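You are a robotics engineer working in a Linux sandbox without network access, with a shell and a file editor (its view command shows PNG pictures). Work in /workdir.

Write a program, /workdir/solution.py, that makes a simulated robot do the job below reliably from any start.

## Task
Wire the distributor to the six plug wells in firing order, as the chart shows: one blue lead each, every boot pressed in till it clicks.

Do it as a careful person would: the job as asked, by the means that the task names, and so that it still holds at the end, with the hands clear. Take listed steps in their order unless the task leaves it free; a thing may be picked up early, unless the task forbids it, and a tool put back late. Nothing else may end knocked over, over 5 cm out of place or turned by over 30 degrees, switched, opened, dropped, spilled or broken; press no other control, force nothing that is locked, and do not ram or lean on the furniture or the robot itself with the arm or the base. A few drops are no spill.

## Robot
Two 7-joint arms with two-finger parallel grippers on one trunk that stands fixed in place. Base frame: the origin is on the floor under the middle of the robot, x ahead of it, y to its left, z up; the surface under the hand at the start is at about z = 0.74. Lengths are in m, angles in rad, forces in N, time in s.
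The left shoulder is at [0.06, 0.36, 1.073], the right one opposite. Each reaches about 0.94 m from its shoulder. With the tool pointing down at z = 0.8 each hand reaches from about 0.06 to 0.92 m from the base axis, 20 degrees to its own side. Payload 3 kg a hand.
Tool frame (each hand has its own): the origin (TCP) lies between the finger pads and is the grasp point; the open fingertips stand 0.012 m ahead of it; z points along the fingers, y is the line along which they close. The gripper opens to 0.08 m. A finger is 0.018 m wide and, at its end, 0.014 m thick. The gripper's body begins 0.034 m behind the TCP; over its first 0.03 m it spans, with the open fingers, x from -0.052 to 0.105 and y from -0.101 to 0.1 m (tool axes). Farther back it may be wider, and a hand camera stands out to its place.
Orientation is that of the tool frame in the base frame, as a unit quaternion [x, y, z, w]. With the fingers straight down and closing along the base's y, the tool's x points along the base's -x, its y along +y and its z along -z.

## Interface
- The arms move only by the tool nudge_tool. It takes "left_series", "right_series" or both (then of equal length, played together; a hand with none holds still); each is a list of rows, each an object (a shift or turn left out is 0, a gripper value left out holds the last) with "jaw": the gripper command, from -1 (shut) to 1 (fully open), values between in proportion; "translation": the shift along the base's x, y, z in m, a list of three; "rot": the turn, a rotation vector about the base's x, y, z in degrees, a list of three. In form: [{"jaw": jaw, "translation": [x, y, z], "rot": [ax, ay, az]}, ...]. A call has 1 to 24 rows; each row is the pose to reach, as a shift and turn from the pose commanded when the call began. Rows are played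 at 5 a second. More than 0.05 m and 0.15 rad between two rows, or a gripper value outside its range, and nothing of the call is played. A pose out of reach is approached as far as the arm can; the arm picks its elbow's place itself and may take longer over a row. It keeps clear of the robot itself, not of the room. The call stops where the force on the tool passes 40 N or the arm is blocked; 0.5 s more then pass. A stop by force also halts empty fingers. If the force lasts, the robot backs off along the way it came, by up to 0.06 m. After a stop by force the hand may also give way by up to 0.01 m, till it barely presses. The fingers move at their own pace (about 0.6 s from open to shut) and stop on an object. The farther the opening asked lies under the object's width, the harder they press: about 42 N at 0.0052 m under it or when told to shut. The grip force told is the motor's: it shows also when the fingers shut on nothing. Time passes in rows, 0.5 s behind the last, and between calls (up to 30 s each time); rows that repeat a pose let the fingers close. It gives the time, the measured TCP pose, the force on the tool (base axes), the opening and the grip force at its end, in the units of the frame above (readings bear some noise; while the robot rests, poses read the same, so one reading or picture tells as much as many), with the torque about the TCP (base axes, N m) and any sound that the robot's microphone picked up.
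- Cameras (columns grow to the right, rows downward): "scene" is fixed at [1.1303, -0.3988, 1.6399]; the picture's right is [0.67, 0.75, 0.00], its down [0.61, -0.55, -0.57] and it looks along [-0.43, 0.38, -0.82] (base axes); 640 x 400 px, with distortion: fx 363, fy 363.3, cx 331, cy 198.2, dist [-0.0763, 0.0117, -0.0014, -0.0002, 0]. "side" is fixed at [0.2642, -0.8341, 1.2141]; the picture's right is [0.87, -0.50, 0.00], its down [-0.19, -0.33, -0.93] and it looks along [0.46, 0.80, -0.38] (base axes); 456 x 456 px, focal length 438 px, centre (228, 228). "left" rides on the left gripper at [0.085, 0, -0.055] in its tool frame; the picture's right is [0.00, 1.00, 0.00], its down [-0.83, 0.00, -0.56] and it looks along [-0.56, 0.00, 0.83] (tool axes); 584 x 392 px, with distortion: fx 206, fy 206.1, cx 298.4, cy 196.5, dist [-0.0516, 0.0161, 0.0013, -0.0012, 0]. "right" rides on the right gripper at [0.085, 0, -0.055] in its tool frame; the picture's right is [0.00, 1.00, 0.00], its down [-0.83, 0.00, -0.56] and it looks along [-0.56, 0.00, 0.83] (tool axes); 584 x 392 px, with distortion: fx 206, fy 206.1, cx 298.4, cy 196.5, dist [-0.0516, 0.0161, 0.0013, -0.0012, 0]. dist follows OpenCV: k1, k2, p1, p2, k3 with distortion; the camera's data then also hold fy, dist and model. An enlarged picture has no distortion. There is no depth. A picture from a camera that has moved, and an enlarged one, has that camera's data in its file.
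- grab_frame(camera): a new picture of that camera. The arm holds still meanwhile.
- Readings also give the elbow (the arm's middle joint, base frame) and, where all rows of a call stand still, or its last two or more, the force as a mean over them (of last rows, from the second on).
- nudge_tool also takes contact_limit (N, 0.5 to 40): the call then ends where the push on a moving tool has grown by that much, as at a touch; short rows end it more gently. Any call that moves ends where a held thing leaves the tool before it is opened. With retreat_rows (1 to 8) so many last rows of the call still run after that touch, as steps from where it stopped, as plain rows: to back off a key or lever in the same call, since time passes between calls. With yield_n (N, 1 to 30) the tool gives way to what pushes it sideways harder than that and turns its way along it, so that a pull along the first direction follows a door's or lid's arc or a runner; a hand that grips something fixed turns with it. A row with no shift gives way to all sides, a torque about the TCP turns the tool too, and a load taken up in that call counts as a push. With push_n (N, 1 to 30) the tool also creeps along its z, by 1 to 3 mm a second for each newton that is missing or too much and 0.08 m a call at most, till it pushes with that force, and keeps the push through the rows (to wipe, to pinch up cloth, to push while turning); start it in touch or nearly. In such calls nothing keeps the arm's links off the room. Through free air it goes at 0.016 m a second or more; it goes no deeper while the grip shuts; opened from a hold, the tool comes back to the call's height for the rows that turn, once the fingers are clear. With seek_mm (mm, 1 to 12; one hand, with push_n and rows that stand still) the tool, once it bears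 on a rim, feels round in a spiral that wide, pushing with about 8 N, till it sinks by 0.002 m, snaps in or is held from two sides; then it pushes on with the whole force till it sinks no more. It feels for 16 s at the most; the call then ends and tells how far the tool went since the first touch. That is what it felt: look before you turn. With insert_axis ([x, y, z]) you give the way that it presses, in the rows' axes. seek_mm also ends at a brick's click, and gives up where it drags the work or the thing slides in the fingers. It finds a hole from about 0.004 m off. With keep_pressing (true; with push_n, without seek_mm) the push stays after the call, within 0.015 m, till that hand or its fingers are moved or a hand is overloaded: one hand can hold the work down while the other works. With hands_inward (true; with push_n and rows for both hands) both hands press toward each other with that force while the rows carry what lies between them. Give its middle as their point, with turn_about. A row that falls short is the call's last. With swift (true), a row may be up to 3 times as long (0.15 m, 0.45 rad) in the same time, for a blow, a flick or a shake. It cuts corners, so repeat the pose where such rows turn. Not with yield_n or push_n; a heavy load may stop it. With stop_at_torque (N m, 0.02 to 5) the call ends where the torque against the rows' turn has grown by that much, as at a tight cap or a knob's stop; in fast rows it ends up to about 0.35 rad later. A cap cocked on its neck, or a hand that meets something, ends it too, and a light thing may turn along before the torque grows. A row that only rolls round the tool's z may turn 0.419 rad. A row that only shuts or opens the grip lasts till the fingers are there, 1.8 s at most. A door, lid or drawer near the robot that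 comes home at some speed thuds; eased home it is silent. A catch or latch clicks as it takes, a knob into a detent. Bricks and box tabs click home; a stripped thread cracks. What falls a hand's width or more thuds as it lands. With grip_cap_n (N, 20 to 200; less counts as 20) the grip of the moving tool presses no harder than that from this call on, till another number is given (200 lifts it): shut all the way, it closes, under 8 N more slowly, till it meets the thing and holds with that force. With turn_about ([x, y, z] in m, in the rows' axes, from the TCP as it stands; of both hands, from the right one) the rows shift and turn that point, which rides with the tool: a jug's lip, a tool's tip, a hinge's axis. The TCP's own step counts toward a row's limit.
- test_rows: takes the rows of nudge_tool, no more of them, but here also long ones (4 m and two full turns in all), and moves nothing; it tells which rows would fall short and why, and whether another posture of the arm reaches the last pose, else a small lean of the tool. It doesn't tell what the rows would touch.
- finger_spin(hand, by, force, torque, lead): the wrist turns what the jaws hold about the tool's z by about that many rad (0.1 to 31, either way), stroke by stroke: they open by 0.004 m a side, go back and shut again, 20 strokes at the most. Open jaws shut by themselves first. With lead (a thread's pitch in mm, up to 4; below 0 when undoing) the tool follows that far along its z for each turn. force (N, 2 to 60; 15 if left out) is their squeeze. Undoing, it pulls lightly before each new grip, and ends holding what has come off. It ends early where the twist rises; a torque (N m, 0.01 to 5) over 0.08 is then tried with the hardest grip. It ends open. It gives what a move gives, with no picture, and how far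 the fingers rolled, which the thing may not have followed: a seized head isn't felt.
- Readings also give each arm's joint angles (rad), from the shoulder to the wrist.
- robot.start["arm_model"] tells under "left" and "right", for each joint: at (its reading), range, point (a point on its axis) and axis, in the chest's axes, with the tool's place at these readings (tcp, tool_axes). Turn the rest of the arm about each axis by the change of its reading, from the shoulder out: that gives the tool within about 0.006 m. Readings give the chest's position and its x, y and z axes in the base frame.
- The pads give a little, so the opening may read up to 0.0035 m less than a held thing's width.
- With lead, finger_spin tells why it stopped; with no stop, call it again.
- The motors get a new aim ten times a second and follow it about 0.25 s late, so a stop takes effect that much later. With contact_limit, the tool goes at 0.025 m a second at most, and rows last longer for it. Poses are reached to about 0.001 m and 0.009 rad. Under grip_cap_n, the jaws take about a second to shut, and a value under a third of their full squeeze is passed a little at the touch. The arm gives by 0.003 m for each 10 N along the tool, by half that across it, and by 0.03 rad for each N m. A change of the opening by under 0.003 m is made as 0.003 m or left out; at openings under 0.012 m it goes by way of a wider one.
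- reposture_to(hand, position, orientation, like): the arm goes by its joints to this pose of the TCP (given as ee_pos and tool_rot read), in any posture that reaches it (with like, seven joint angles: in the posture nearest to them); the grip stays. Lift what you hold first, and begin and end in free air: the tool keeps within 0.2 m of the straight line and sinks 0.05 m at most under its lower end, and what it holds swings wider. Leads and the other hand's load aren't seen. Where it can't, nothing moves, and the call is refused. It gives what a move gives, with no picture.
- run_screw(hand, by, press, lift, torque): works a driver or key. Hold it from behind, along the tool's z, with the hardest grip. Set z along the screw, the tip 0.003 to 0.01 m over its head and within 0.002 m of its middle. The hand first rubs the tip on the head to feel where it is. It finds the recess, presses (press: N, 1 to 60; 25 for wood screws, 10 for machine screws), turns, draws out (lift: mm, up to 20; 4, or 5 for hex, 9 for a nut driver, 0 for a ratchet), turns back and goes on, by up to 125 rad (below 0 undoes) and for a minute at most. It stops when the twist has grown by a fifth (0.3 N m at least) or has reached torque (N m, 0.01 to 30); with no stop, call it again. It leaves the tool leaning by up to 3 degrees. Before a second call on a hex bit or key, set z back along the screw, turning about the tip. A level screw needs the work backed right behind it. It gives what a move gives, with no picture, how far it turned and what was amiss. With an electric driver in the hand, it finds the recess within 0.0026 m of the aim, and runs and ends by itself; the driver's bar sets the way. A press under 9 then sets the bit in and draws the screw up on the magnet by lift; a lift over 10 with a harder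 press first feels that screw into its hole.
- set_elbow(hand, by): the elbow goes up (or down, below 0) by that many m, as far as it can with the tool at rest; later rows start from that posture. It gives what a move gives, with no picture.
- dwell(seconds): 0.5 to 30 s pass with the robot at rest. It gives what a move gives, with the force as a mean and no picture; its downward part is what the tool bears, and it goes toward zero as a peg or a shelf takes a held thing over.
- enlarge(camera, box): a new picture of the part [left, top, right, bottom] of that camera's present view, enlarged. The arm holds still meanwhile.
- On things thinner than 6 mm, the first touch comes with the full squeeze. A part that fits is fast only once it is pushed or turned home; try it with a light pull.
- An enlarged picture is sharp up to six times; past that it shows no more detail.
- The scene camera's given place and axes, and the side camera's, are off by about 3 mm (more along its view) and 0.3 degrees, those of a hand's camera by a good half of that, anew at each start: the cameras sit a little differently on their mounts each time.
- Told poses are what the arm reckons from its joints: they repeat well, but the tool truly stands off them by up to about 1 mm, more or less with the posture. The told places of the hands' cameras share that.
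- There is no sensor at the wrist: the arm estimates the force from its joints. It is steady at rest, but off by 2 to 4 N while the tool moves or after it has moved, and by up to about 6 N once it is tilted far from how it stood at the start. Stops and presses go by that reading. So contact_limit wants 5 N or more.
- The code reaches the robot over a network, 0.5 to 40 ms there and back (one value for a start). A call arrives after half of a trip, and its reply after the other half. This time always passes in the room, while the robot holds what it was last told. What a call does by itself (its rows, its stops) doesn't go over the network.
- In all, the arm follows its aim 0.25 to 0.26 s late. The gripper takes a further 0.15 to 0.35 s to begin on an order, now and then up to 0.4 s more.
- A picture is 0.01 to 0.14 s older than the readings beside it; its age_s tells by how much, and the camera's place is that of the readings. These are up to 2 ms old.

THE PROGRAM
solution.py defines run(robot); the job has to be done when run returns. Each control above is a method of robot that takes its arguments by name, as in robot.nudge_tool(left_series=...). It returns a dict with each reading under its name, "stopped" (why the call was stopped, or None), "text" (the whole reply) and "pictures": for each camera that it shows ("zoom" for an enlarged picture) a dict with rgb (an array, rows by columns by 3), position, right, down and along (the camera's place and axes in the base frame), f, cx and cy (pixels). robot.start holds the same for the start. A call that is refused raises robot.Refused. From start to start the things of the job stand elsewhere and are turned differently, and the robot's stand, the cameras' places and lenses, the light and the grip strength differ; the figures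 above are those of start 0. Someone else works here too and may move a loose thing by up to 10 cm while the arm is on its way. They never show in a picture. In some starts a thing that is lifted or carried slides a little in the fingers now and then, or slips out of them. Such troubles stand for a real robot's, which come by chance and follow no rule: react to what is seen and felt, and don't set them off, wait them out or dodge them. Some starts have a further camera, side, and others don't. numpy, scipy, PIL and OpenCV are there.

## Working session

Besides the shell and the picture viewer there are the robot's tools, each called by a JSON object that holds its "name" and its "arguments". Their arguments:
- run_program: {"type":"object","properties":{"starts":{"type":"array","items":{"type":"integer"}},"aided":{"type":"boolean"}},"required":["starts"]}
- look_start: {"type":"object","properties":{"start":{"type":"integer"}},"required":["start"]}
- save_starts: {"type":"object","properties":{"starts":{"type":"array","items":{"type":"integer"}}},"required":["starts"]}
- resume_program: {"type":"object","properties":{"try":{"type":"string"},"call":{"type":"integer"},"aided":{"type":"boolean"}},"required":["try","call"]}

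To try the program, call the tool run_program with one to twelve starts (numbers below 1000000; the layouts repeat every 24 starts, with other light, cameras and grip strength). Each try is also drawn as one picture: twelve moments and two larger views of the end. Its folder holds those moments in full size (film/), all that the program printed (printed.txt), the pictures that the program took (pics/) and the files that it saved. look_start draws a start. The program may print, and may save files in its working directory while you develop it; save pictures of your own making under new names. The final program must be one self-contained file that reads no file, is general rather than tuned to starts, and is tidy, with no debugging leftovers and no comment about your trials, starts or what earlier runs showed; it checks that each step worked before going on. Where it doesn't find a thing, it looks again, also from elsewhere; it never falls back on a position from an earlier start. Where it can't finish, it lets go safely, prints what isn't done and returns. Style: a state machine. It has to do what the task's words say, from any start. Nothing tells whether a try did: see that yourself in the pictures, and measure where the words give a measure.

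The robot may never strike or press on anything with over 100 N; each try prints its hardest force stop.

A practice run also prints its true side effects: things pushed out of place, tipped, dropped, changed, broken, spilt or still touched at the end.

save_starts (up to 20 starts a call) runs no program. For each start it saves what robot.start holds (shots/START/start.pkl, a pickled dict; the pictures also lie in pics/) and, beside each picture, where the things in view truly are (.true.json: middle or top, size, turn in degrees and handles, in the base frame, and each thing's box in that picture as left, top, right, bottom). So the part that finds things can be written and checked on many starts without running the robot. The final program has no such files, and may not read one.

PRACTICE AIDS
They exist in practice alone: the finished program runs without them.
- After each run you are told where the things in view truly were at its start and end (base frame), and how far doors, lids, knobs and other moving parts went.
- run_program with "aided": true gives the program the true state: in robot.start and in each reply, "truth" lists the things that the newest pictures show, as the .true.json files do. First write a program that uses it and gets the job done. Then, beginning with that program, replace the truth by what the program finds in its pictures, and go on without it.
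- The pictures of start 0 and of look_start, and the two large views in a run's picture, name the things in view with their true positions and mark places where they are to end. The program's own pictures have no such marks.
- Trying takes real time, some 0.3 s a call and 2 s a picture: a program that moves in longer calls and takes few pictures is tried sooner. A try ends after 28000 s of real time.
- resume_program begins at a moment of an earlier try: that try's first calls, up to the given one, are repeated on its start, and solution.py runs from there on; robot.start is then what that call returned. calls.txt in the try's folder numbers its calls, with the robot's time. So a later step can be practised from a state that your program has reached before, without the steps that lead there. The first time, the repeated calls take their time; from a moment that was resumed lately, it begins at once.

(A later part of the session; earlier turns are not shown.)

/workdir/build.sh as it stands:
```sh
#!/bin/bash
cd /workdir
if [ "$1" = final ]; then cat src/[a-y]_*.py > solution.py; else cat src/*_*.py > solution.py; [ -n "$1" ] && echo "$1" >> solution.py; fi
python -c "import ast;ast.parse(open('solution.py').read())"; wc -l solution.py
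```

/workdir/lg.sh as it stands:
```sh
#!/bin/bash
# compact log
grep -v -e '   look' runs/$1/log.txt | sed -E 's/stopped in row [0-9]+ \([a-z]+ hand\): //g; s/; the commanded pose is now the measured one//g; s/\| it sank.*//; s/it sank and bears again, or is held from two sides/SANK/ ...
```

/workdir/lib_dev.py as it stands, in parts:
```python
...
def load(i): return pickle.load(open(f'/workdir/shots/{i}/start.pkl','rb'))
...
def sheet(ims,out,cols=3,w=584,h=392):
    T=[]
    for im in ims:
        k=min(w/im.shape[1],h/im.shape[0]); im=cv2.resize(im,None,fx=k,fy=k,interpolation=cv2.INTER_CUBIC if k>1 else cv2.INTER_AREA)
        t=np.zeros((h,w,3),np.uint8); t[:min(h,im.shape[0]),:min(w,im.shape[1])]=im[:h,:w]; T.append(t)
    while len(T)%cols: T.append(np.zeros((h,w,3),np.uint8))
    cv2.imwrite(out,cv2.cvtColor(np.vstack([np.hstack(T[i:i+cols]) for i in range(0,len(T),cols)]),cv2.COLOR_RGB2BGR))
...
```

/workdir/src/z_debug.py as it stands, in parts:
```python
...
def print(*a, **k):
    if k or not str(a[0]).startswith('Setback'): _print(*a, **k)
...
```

{"name": "resume_program", "arguments": {"try": "020_start52", "call": 330}}

```text
start 52: the program crashed; ended at 544 s after 1 calls; force stops 0; side effects: ig lead b is still touched; picture: runs/021_start52/film.png
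truly, at the start (base frame, m): ignition lead middle [0.592, -0.164, 0.745]; lead boot middle [0.443, -0.142, 0.749], turned -96.0 degrees; lead boot middle [0.742, -0.173, 0.749], turned -96.0 degrees; ignition lead middle [0.595, -0.251, 0.745]; lead boot middle [0.445, -0.263, 0.749], turned -83.0 degrees; lead boot middle [0.743, -0.226, 0.749], turned -83.0 degrees; ignition lead middle [0.666, -0.36, 0.745]; lead boot middle [0.517, -0.337, 0.749], turned -96.0 degrees; lead boot middle [0.816, -0.37, 0.749], turned -96.0 degrees; ignition lead middle [0.732, 0.211, 0.745]; lead boot middle [0.583, 0.234, 0.749], turned -101.0 degrees; lead boot middle [0.879, 0.178, 0.749], turned -100.0 degrees; ignition lead middle [0.577, 0.276, 0.745]; lead boot middle [0.428, 0.294, 0.749], turned -96.0 degrees; lead boot middle [0.721, 0.236, 0.749], turned -106.0 degrees; ignition lead middle [0.713, 0.313, 0.745]
truly, at the end (base frame, m): ignition lead middle [0.664, -0.051, 0.928]; lead boot middle [0.69, -0.089, 0.842], turned -59.0 degrees; lead boot middle [0.63, -0.016, 0.854], turned 113.0 degrees; ignition lead middle [0.66, -0.018, 0.923]; lead boot middle [0.631, -0.088, 0.842], turned -2.0 degrees; lead boot middle [0.67, 0.052, 0.854], turned 52.0 degrees; ignition lead middle [0.463, -0.009, 1.128]; lead boot middle [0.441, -0.089, 1.014], turned -150.0 degrees; lead boot middle [0.479, 0.104, 1.133], turned 128.0 degrees; ignition lead middle [0.604, 0.114, 0.929]; lead boot middle [0.57, 0.148, 0.842], turned 138.0 degrees; lead boot middle [0.629, 0.076, 0.854], turned 118.0 degrees; ignition lead middle [0.51, -0.042, 0.749]; lead boot middle [0.488, 0.108, 0.749], turned 13.0 degrees; lead boot middle [0.538, -0.19, 0.75], turned 6.0 degrees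; ignition lead middle [0.657, 0.08, 0.924]
plugged 8 states 1 real 3
Traceback (most recent call last):
  File "solution.py", line 1284, in run
    try: job.run()
         ~~~~~~~^^
  File "solution.py", line 795, in run
    state = state()
  File "solution.py", line 1260, in g
    if job.tester: _pk.dump({k: v for k, v in vars(job).items() if k not in ('rig', 'tester', 'grips', 'plan')} | dict(tester=(job.tester.foot, job.tester.yaw, job.tester.first_tower), grips={h: (b.centre, b.axis) for h, b in job.grips.items()}, mounts=job.rig.mounts, state=name), open(f'state{_N[0]:03d}.pkl', 'wb'))
                   ~~~~~~~~^^^^^^^^^^^^^^^^^^^^^^^^^^^^^^^^^^^^^^^^^^^^^^^^^^^^^^^^^^^^^^^^^^^^^^^^^^^^^^^^^^^^^^^^^^^^^^^^^^^^^^^^^^^^^^^^^^^^^^^^^^^^^^^^^^^^^^^^^^^^^^^^^^^^^^^^^^^^^^^^^^^^^^^^^^^^^^^^^^^^^^^^^^^^^^^^^^^^^^^^^^^^^^^^^^^^^^^^^^^^^^^^^^^^^^^^^^^^^^^^^^^^^^^^^^^^^^^^^^^^^^^^^^^^^^^^^^^^^^^^^^^^^^^^^^^
_pickle.PicklingError: Can't pickle <class '<run_path>.Job'>: import of module '<run_path>' failed
```

```bash
cd /workdir && sed -i "s/if k not in ('rig', 'tester', 'grips', 'plan')}/if k not in ('rig', 'tester', 'grips', 'plan', 'find_tester')}/" src/z_debug.py && ./build.sh "$(cat hook2.txt)"
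```

```text
1303 solution.py
```

{"name": "resume_program", "arguments": {"try": "020_start52", "call": 330}}

```text
start 52: the program ran to its end; ended at 565 s after 24 calls; force stops 0; side effects: ig lead a is still touched; ig lead b is still touched; ig lead a does not stay where it was left; picture: runs/022_start52/film.png
truly, at the start (base frame, m): ignition lead middle [0.592, -0.164, 0.745]; lead boot middle [0.443, -0.142, 0.749], turned -96.0 degrees; lead boot middle [0.742, -0.173, 0.749], turned -96.0 degrees; ignition lead middle [0.595, -0.251, 0.745]; lead boot middle [0.445, -0.263, 0.749], turned -83.0 degrees; lead boot middle [0.743, -0.226, 0.749], turned -83.0 degrees; ignition lead middle [0.666, -0.36, 0.745]; lead boot middle [0.517, -0.337, 0.749], turned -96.0 degrees; lead boot middle [0.816, -0.37, 0.749], turned -96.0 degrees; ignition lead middle [0.732, 0.211, 0.745]; lead boot middle [0.583, 0.234, 0.749], turned -101.0 degrees; lead boot middle [0.879, 0.178, 0.749], turned -100.0 degrees; ignition lead middle [0.577, 0.276, 0.745]; lead boot middle [0.428, 0.294, 0.749], turned -96.0 degrees; lead boot middle [0.721, 0.236, 0.749], turned -106.0 degrees; ignition lead middle [0.713, 0.313, 0.745]
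truly, at the end (base frame, m): ignition lead middle [0.664, -0.051, 0.928]; lead boot middle [0.69, -0.089, 0.842], turned -59.0 degrees; lead boot middle [0.63, -0.016, 0.854], turned 113.0 degrees; ignition lead middle [0.66, -0.018, 0.923]; lead boot middle [0.631, -0.088, 0.842], turned -2.0 degrees; lead boot middle [0.67, 0.052, 0.854], turned 52.0 degrees; ignition lead middle [0.47, -0.008, 1.124]; lead boot middle [0.461, -0.083, 1.006], turned -144.0 degrees; lead boot middle [0.479, 0.104, 1.133], turned 128.0 degrees; ignition lead middle [0.604, 0.114, 0.929]; lead boot middle [0.57, 0.148, 0.842], turned 138.0 degrees; lead boot middle [0.629, 0.076, 0.854], turned 118.0 degrees; ignition lead middle [0.51, -0.042, 0.749]; lead boot middle [0.488, 0.108, 0.749], turned 13.0 degrees; lead boot middle [0.538, -0.19, 0.75], turned 6.0 degrees; ignition lead middle [0.657, 0.08, 0.924]
['scene', 'right', 'left', 'side']
plugged 8 states 2 real 63
```

```bash
cd /workdir && python - <<'EOF'
from dev import *
r='runs/022_start52/'
ims=[cv2.imread(f'{r}x_{c}_{b}.png')[...,::-1] for c in ('side','scene') for b in (0.03,0.015,0.0)]
V=sorted(glob.glob(r+'view*.pkl'))[-3:]
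ims+=[pickle.load(open(f,'rb'))['picture']['rgb'] for f in V]
print([i.shape for i in ims])
sheet([np.ascontiguousarray(i) for i in ims],'v/a.png',3,520,400)
EOF
```

```text
[(456, 456, 3), (456, 456, 3), (456, 456, 3), (397, 640, 3), (397, 640, 3), (397, 640, 3), (391, 584, 3), (391, 584, 3), (391, 584, 3)]
```

View /workdir/v/a.png

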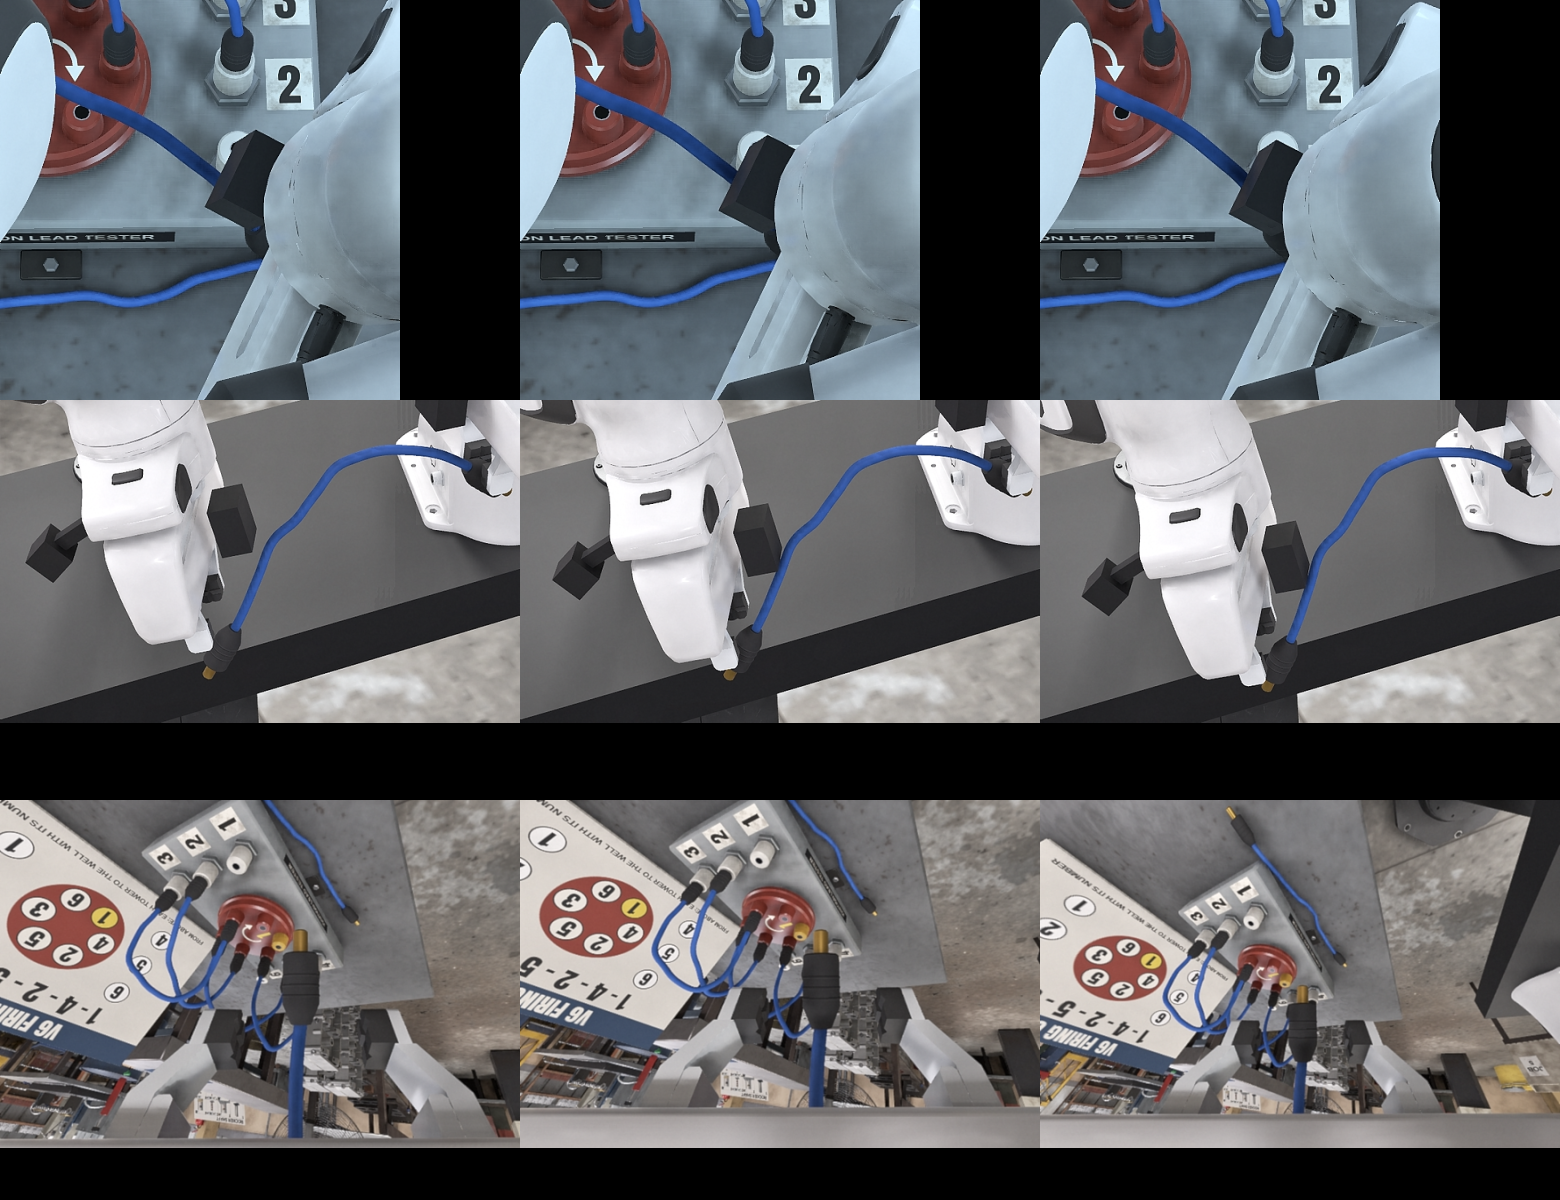

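```bash
cd /workdir && f(){ ./lg.sh $1 200 | grep -B$3 -A$4 "SETBACK $2 " | grep -v '   boot'; echo; }; f 020_start52 530 16 8; f 020_start64 345 9 6; f 020_start53 199 12 2; f 020_start49 412 9 8; f 020_start64 147 8 0
```

```text
   grip 511 right 0 -> 0.0163 35.4 F [-0.9, 0.1, -0.6]
== plug_tower lead 1 call 511 t 853
   held 2 gain 0.24 [-0.0061 -0.0006  0.0192] [0.68 0.01 0.73] 0.92 lean 46.8 tip moved [ 0.0001 -0.0002  0.0003]
   held 2 gain 0.69 [-0.0042  0.0006  0.0172] [ 0.67 -0.    0.74] 0.90 lean 47.8 tip moved [-0.0037  0.0006  0.0079]
   held 1 gain 0.01 [-0.0054 -0.0007  0.0186] [0.72 0.01 0.7 ] 0.89 lean 44.2 tip moved [ 0.0016 -0.0002 -0.0014]
   held 1 gain 0.01 [-0.0061 -0.0007  0.0191] [0.69 0.01 0.72] 0.89 lean 46.4 tip moved [ 0.0001 -0.0002 -0.0002]
   ! 521 ['l'] SANK went: [-0.0007, -0.0002, -0.0104] | heard: snap 
   pressed 521 True bearing -174 tip-socket [ 0.0014 -0.0007 -0.0147] F [0.5, -0.4, 0.7] q [-1.456, -0.901, 2.037, 2.358, -0.319, -0.232, 1.431]
   grip 522 left 0.025 -> 0.0249 0.2 F [-0.6, -0.4, 0.0]
== plug_well lead 1 call 524 t 874
   held 1 gain 0.34 [-0.0043  0.0004  0.0174] [ 0.87 -0.    0.5 ] 0.86 lean 29.9 tip moved [ 0.0046 -0.0003 -0.0056]
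   held 1 gain 0.15 [-0.003   0.0003  0.0186] [ 0.68 -0.01  0.74] 0.72 lean 47.4 tip moved [ 0.0012 -0.0005  0.0014]
   held 1 gain 0.27 [-0.005   0.0002  0.0172] [0.96 0.01 0.29] 0.78 lean 16.9 tip moved [ 0.0015  0.0001 -0.0054]
   held 1 gain 0.06 [-0.0053  0.0001  0.0171] [0.87 0.01 0.49] 0.63 lean 29.6 tip moved [-0.0009 -0.     -0.0005]
   ! 530 ['r'] the held thing left the tool went: [0.0001, 0.0007, -0.0025] | the held thing left the tool
   pressed 530 False bearing -90 tip-socket [ 0.0001  0.0008 -0.0023] F [-0.6, -0.6, -2.2] q [2.056, -1.508, -1.943, 2.262, -0.173, 0.358, -1.714]
   SETBACK 530 no click {'left': (([0.5094, 0.3591, 1.0598]), 0.0249, [1.6, -1.0, -0.3]), 'right': (([ 0.5698, -0.1057,  0.8535]), 0.0, [-0.6, -0.6, -2.2])}
== recover lead 1 call 530 t 882
   grip 532 right 0.025 -> 0.025 0.0 F [-0.8, -0.8, -2.9]
== unplug lead 1 call 534 t 892
   grip 539 left 0 -> 0.0177 34.8 F [0.7, -1.8, 0.0]
   ! 540 ['l'] None heard: pop
== present lead 1 call 541 t 905
== catch lead 1 call 542 t 910

   grip 335 left 0 -> 0.0175 37.7 F [-0.2, -1.3, -0.4]
== plug_tower lead 6 call 335 t 546
   held 2 gain 0.37 [-0.0007 -0.0006  0.0092] [ 0.73 -0.01  0.68] 0.87 lean 43.0 tip moved [ 0.0007  0.0001 -0.0021]
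   held 2 gain 0.29 [-0.0023  0.0004  0.0095] [0.67 0.   0.74] 0.87 lean 47.9 tip moved [-0.0019  0.0005  0.0002]
   held 1 gain 0.04 [-0.0008 -0.0007  0.0094] [ 0.74 -0.03  0.67] 0.88 lean 42.0 tip moved [ 0.0002 -0.0003 -0.0001]
   held 1 gain 0.04 [-0.0008 -0.0007  0.0094] [ 0.73 -0.03  0.68] 0.87 lean 42.7 tip moved [-0.     -0.0003  0.0001]
   ! 345 ['r'] None right hand out of reach, approached as far as the arm can: row 3 (row 3: joint 6 at its end (1 is at the shoulder); short by 0.0 m and 0.0 rad)
   pressed 345 False bearing -180 tip-socket [-0.0006 -0.      0.0006] F [-0.1, 0.9, 1.5] q [-1.309, -0.792, 1.965, 2.789, -0.098, -0.579, 1.112]
   SETBACK 345 no click {'left': (([0.5402, 0.0444, 0.9678]), 0.0175, [-0.1, -0.8, -0.2]), 'right': (([ 0.4825, -0.1426,  0.8732]), 0.0175, [-0.1, 0.9, 1.5])}
== recover lead 6 call 345 t 567
== plug_tower lead 6 call 348 t 572
   held 2 gain 0.14 [-0.0014 -0.0008  0.0103] [ 0.73 -0.02  0.69] 0.86 lean 43.3 tip moved [-0.0008 -0.      0.0011]
   held 2 gain 0.08 [-0.0024  0.0003  0.0103] [0.66 0.   0.75] 0.90 lean 48.4 tip moved [-0.0003 -0.0001  0.0009]
   grip 355 right 0.025 -> 0.0246 0.0 F [-0.3, -2.1, 0.5]
   SETBACK 356 the right hand's grip will not do {'left': (([0.3806, 0.1019, 1.1501]), 0.0175, [0.6, -0.8, -0.3]), 'right': (([ 0.3544, -0.1358,  1.0815]), 0.0246, [-1.6, -0.4, -1.0])}

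   grip 183 left 0 -> 0.018 26.0 F [-1.2, 2.3, 0.0]
== plug_tower lead 3 call 183 t 301
   held 2 gain 0.37 [-0.0002 -0.0008  0.0079] [ 0.73 -0.01  0.68] 0.73 lean 42.7 tip moved [ 0.0018 -0.0012 -0.0029]
   held 2 gain 0.29 [0.0013 0.0003 0.0095] [0.79 0.   0.62] 0.76 lean 38.3 tip moved [ 0.0028  0.0003 -0.002 ]
   held 1 gain 0.27 [ 0.0013 -0.001   0.0091] [ 0.75 -0.    0.66] 0.74 lean 41.2 tip moved [0.002  0.0001 0.0007]
   held 1 gain 0.27 [ 0.0012 -0.001   0.0093] [ 0.74 -0.01  0.67] 0.72 lean 42.4 tip moved [ 0.0014 -0.0001  0.0013]
   ! 193 ['l'] SANK went: [-0.0002, 0.0002, -0.0091] | heard: snap 
   pressed 193 True bearing -180 tip-socket [-0.      0.0005 -0.0138] F [-0.7, 0.3, 0.9] q [0.911, 0.731, -0.208, 1.691, -1.353, 0.447, 1.986]
   grip 194 left 0.025 -> 0.0248 0.0 F [-1.9, 1.2, 0.9]
== plug_well lead 3 call 196 t 319
   held 1 gain 0.19 [ 0.015   0.     -0.0132] [ 1.   -0.01  0.1 ] 0.20 lean 5.7 tip moved [ 0.0189 -0.0006 -0.0355]
   grip 198 right 0.025 -> 0.025 0.0 F [-0.3, -0.6, 0.2]
   SETBACK 199 the grip will not do {'left': (([0.5094, 0.2588, 1.0577]), 0.0248, [-0.9, 1.5, 1.3]), 'right': (([ 0.6595, -0.3118,  1.0257]), 0.025, [-0.1, 0.3, -0.3])}
== recover lead 3 call 199 t 322
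   grip 201 right 0.025 -> 0.025 0.1 F [-0.3, 0.3, -0.2]

== find_lead lead 1 call 402 t 654
   ! 407 test_rows ['r'] None right hand would fall short: row 1, 2, 3 (row 1: the arm would meet the other arm; short by 0.062 m and 0.209 rad; another posture of the arm reaches the last pose)
   ! 408 test_rows ['r'] None right hand would fall short: row 1, 2, 3 (row 1: the arm would meet the other arm; short by 0.046 m and 0.157 rad; another posture of the arm reaches the last pose)
   ! 409 test_rows ['r'] None right hand would fall short: row 1, 2, 3 (row 1: the arm would meet the other arm; short by 0.047 m and 0.192 rad; another posture of the arm reaches the last pose)
   ! 410 test_rows ['r'] None right hand would fall short: row 1, 2, 3 (row 1: the arm would meet the other arm; short by 0.11 m and 0.349 rad; another posture of the arm reaches the last pose)
== tow lead 1 call 411 t 657
   plan right [ 0.3933 -0.0949  0.749 ] [-0.07 -1.   -0.  ] 0.70 tcp [0.398  0.1667 0.7548] z [-0.01  0.31 -0.95] x [-0.04  0.95  0.31] 0.0178
   ! 412 ['r'] the force on the tool passed its limit at 40 N (the readings are from after the stop) the force on the tool passed its limit at 40 N (the readings are from after the stop)
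   SETBACK 412 the force on the tool passed its limit at 40 N (the readings are from after the stop) {'left': (([0.4118, 0.2614, 1.056 ]), 0.0248, [0.9, 0.2, 3.3]), 'right': (([0.3927, 0.148 , 1.0599]
== recover lead 1 call 412 t 662
   grip 414 right 0.025 -> 0.025 0.0 F [0.1, -0.6, -1.1]
== find_lead lead 1 call 416 t 671
   ! 421 test_rows ['r'] None right hand would fall short: row 1, 2, 3 (row 1: the arm would meet the other arm; short by 0.038 m and 0.14 rad; another posture of the arm reaches the last pose)
   ! 422 test_rows ['r'] None right hand would fall short: row 1, 2, 3 (row 1: the arm would meet the other arm; short by 0.096 m and 0.367 rad; another posture of the arm reaches the last pose)
   ! 423 test_rows ['r'] None right hand would fall short: row 1, 2, 3 (row 1: the arm would meet the other arm; short by 0.076 m and 0.279 rad; another posture of the arm reaches the last pose)
   ! 424 test_rows ['r'] None right hand would fall short: row 1, 2, 3 (row 1: the arm would meet the other arm; short by 0.01 m and 0.035 rad; another posture of the arm reaches the last pose)

== find_lead lead 3 call 139 t 228
== pick lead 3 call 144 t 230
   plan right [ 0.3317 -0.3071  0.749 ] [-1.    0.02  0.  ] 0.79 tcp [ 0.3382 -0.3072  0.757 ] z [-0.67  0.01 -0.74] x [-0.74  0.01  0.67] 0.036
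   lying [ 0.332  -0.3072  0.7491] [-1.    0.02  0.  ] 0.85 moved [ 0.0003 -0.      0.0001]
   ! 147 ['r'] the force on the tool changed by as much as was asked; the commanded pose now lies on the row's line, as far along as the tool got the force on the tool changed by as much as was asked;
   SETBACK 147 the force on the tool changed by as much as was asked; the commanded pose now lies on the row's line, as far along as the tool got {'left': (([0.4106, 0.2098, 1.0582]), 0.0246, [-0.3, 0
```

```bash
cd /workdir && ls && wc -l src/*.py && cat build.sh && cat ed.py && cat src/a_head.py src/b_view.py
```

```text
__pycache__
base.py
build.sh
dev.py
ed.py
exp.py
fitblock.py
hook1.txt
hook2.txt
kin.py
layouts.pkl
lg.sh
lib_dev.py
pics
rep.sh
rep2.sh
runs
shots
show.py
sol_015.py
sol_019.py
solution.py
src
src_v1
src_v2
start0
t1.py
t10.py
t2.py
t20.py
t20.txt
t20a.txt
t20b.txt
t21.py
t22.py
t23.py
t24.py
t25.py
t3.py
t4.py
t5.py
t6.py
t7.py
t8.py
t9.py
v
  104 src/a_head.py
   64 src/b_view.py
  146 src/c_block.py
  174 src/d_boot.py
  131 src/e_room.py
  130 src/f_rig.py
  451 src/g_job.py
   86 src/z_debug.py
 1286 total
#!/bin/bash
cd /workdir
if [ "$1" = final ]; then cat src/[a-y]_*.py > solution.py; else cat src/*_*.py > solution.py; [ -n "$1" ] && echo "$1" >> solution.py; fi
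python -c "import ast;ast.parse(open('solution.py').read())"; wc -l solution.py
def sub(p, *pairs):
    s=open(p).read()
    for a,b in pairs:
        assert s.count(a)==1,(p,a,s.count(a))
        s=s.replace(a,b)
    open(p,'w').write(s)
"""Wires the distributor to the six plug wells, one lead after the other.

The hand on the well's side lifts a lead by one boot and the other hand takes the
hanging end out of the air. That end goes into the tower, the first into the well.
"""
from collections import Counter
from contextlib import suppress
from itertools import combinations, product

import cv2
import numpy as np
from scipy.optimize import least_squares
from scipy.spatial.transform import Rotation

X, Y, Z = np.eye(3)
HANDS = ("left", "right")
SIDE = {"left": 1.0, "right": -1.0}
OTHER = {"left": "right", "right": "left"}
FINGERS_DOWN = np.diag([-1.0, 1.0, -1.0])
CAMERA_AT = np.array([0.085, 0.0, -0.055])
TABLE_Z = 0.74
WORK_AREA = np.array([0.6, 0.0, TABLE_Z])  # the middle of what the arms reach on the table

# The chart: towers clockwise from the yellow one, wells 1-3 right and 4-6 left.
FIRING_ORDER = (1, 4, 2, 5, 3, 6)

# The tester, from the middle of its foot.
BLOCK_HALF = np.array([0.093, 0.175])
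BLOCK_HEIGHT = 0.046
CAP_RADIUS, CAP_HEIGHT = 0.065, 0.082
TOWER_RING, TOWER_HEIGHT = 0.046, 0.102
WELLS = {n + 1: np.array([0.06 * (n % 3 - 1), 0.118 if n > 2 else -0.118, 0.09]) for n in range(6)}
HOLE_RADIUS, SOCKET_RADIUS = 0.0045, 0.012

# The chart's board, which leans back, and the red disc on it.
CHART_HALF_WIDTH, CHART_SLANT, CHART_LEAN = 0.2125, 0.3, 30
DISC_UP, DISC_RADIUS = 0.127, 0.071

# A boot, along its axis from its middle toward the pin.
TIP, FACE, TAIL = 0.0245, 0.0116, -0.0246
PIN_RADIUS, BOOT_RADIUS, NECK_RADIUS, CABLE_RADIUS = 0.0039, 0.009, 0.005, 0.0029
PLUG_DEPTH, CABLE_LENGTH = 0.013, 0.255


def unit(v):
    v = np.asarray(v, float)
    return v / np.maximum(np.linalg.norm(v, axis=-1, keepdims=True), 1e-9)


def turn(axis, degrees):
    return Rotation.from_rotvec(unit(axis) * np.radians(degrees)).as_matrix()


def angle_between(a, b):
    return np.degrees(np.arccos(np.clip(np.sum(unit(a) * unit(b), -1), -1, 1)))


def ramp(value, low, high):
    return np.clip((value - low) / (high - low), 0, 1)


def grid(*axes):
    return np.stack(np.meshgrid(*axes, indexing="ij"), -1)


def distance(a, b):
    return np.linalg.norm(np.asarray(a) - b, axis=-1)


def frame(first, second):
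    """Right-handed axes: one along the first direction, the next as near as can be to the second."""
    third = unit(np.cross(first, second))
    return np.stack([unit(first), np.cross(third, unit(first)), third], 1)


class Pose:
    """The place and axes of a tool."""

    def __init__(self, position, axes):
        self.position, self.axes = np.array(position, float), axes

    def shifted(self, by):
        return Pose(self.position + by, self.axes)

    def backed(self, by):
        return self.shifted(-by * self.axes[:, 2])

    def raised(self, height):
        return self.shifted(Z * max(height - self.position[2], 0))

    def to_base(self, points):
        return self.position + points @ self.axes.T

    def to_tool(self, points):
        return (points - self.position) @ self.axes

    def turn_to(self, other):
        return Rotation.from_matrix(other.axes @ self.axes.T).as_rotvec()

    def toward(self, other, share):
        return Pose(self.position + share * (other.position - self.position),
                    Rotation.from_rotvec(share * self.turn_to(other)).as_matrix() @ self.axes)


# ---------------------------------------------------------------- pictures

class View:
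    """A picture with its camera's place, corrected for the mounting error."""

    def __init__(self, picture, mount=np.zeros(6), gains=np.ones(3)):
        self.picture = picture
        self.place(mount)
        self.rgb = cv2.GaussianBlur(picture["rgb"].astype(np.float32), (0, 0), 0.7) * gains.astype(np.float32)
        r, g, b = self.rgb.transpose(2, 0, 1)
        total = r + g + b + 20
        self.grey = (r + g + b) / 3
        self.blue = ramp((b - r) / total, 0.17, 0.31)
        self.brass = ramp((g - b) / total, 0.045, 0.11) * ramp((r - g) / total, 0.0, 0.04)
        self.red = ramp((r - g) / total, 0.08, 0.18) * (1 - self.brass)
        self.shade = -np.log(self.grey + 8)

    def place(self, mount):
        axes = np.stack([self.picture[k] for k in ("right", "down", "along")], 1)
        self.position = self.picture["position"] + axes @ mount[:3]
        self.axes = axes @ Rotation.from_rotvec(mount[3:]).as_matrix()

    def project(self, points):
        p = self.picture
        local = (np.asarray(points) - self.position) @ self.axes
        depth = np.maximum(local[..., 2], 1e-3)
        x, y = local[..., 0] / depth, local[..., 1] / depth
        if "dist" in p:
            k1, k2, p1, p2, k3 = p["dist"]
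            r = np.minimum(x * x + y * y, 4.0)
            gain = 1 + k1 * r + k2 * r ** 2 + k3 * r ** 3
            x, y = (x * gain + 2 * p1 * x * y + p2 * (r + 2 * x * x),
                    y * gain + p1 * (r + 2 * y * y) + 2 * p2 * x * y)
        return np.stack([p["f"] * x + p["cx"], p.get("fy", p["f"]) * y + p["cy"]], -1)

    def rays(self, pixels):
        """Lines of sight of an enlarged picture, which has no distortion."""
        p = self.picture
        xy = (np.asarray(pixels, float) - [p["cx"], p["cy"]]) / p["f"]
        return unit(np.concatenate([xy, np.ones_like(xy[..., :1])], -1) @ self.axes.T)

    def shows(self, points, border=0):
        uv = self.project(points)
        return np.all((uv >= border) & (uv <= np.array(self.grey.shape[::-1]) - 1 - border), -1)

    def sample(self, image, points):
        """The image's values where a two-dimensional array of points appears."""
        uv = np.clip(self.project(points), -1e4, 1e4).astype(np.float32)
        return cv2.remap(image, uv[..., 0], uv[..., 1], cv2.INTER_LINEAR, borderMode=cv2.BORDER_REPLICATE)


def white_gains(picture):
    """Channel gains that make the mostly grey workshop neutral."""
    rgb = picture["rgb"].reshape(-1, 3).astype(float) + 1
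    grey = rgb.mean(1, keepdims=True)
    return np.median((grey / rgb)[(grey[:, 0] > 40) & (grey[:, 0] < 230)], 0)


def level_patch(centre, half, step):
    """A level square of points round a centre."""
    ticks = np.arange(-round(half / step), round(half / step) + 1) * step
    return centre + grid(ticks, ticks, [0.0])[:, :, 0]
```

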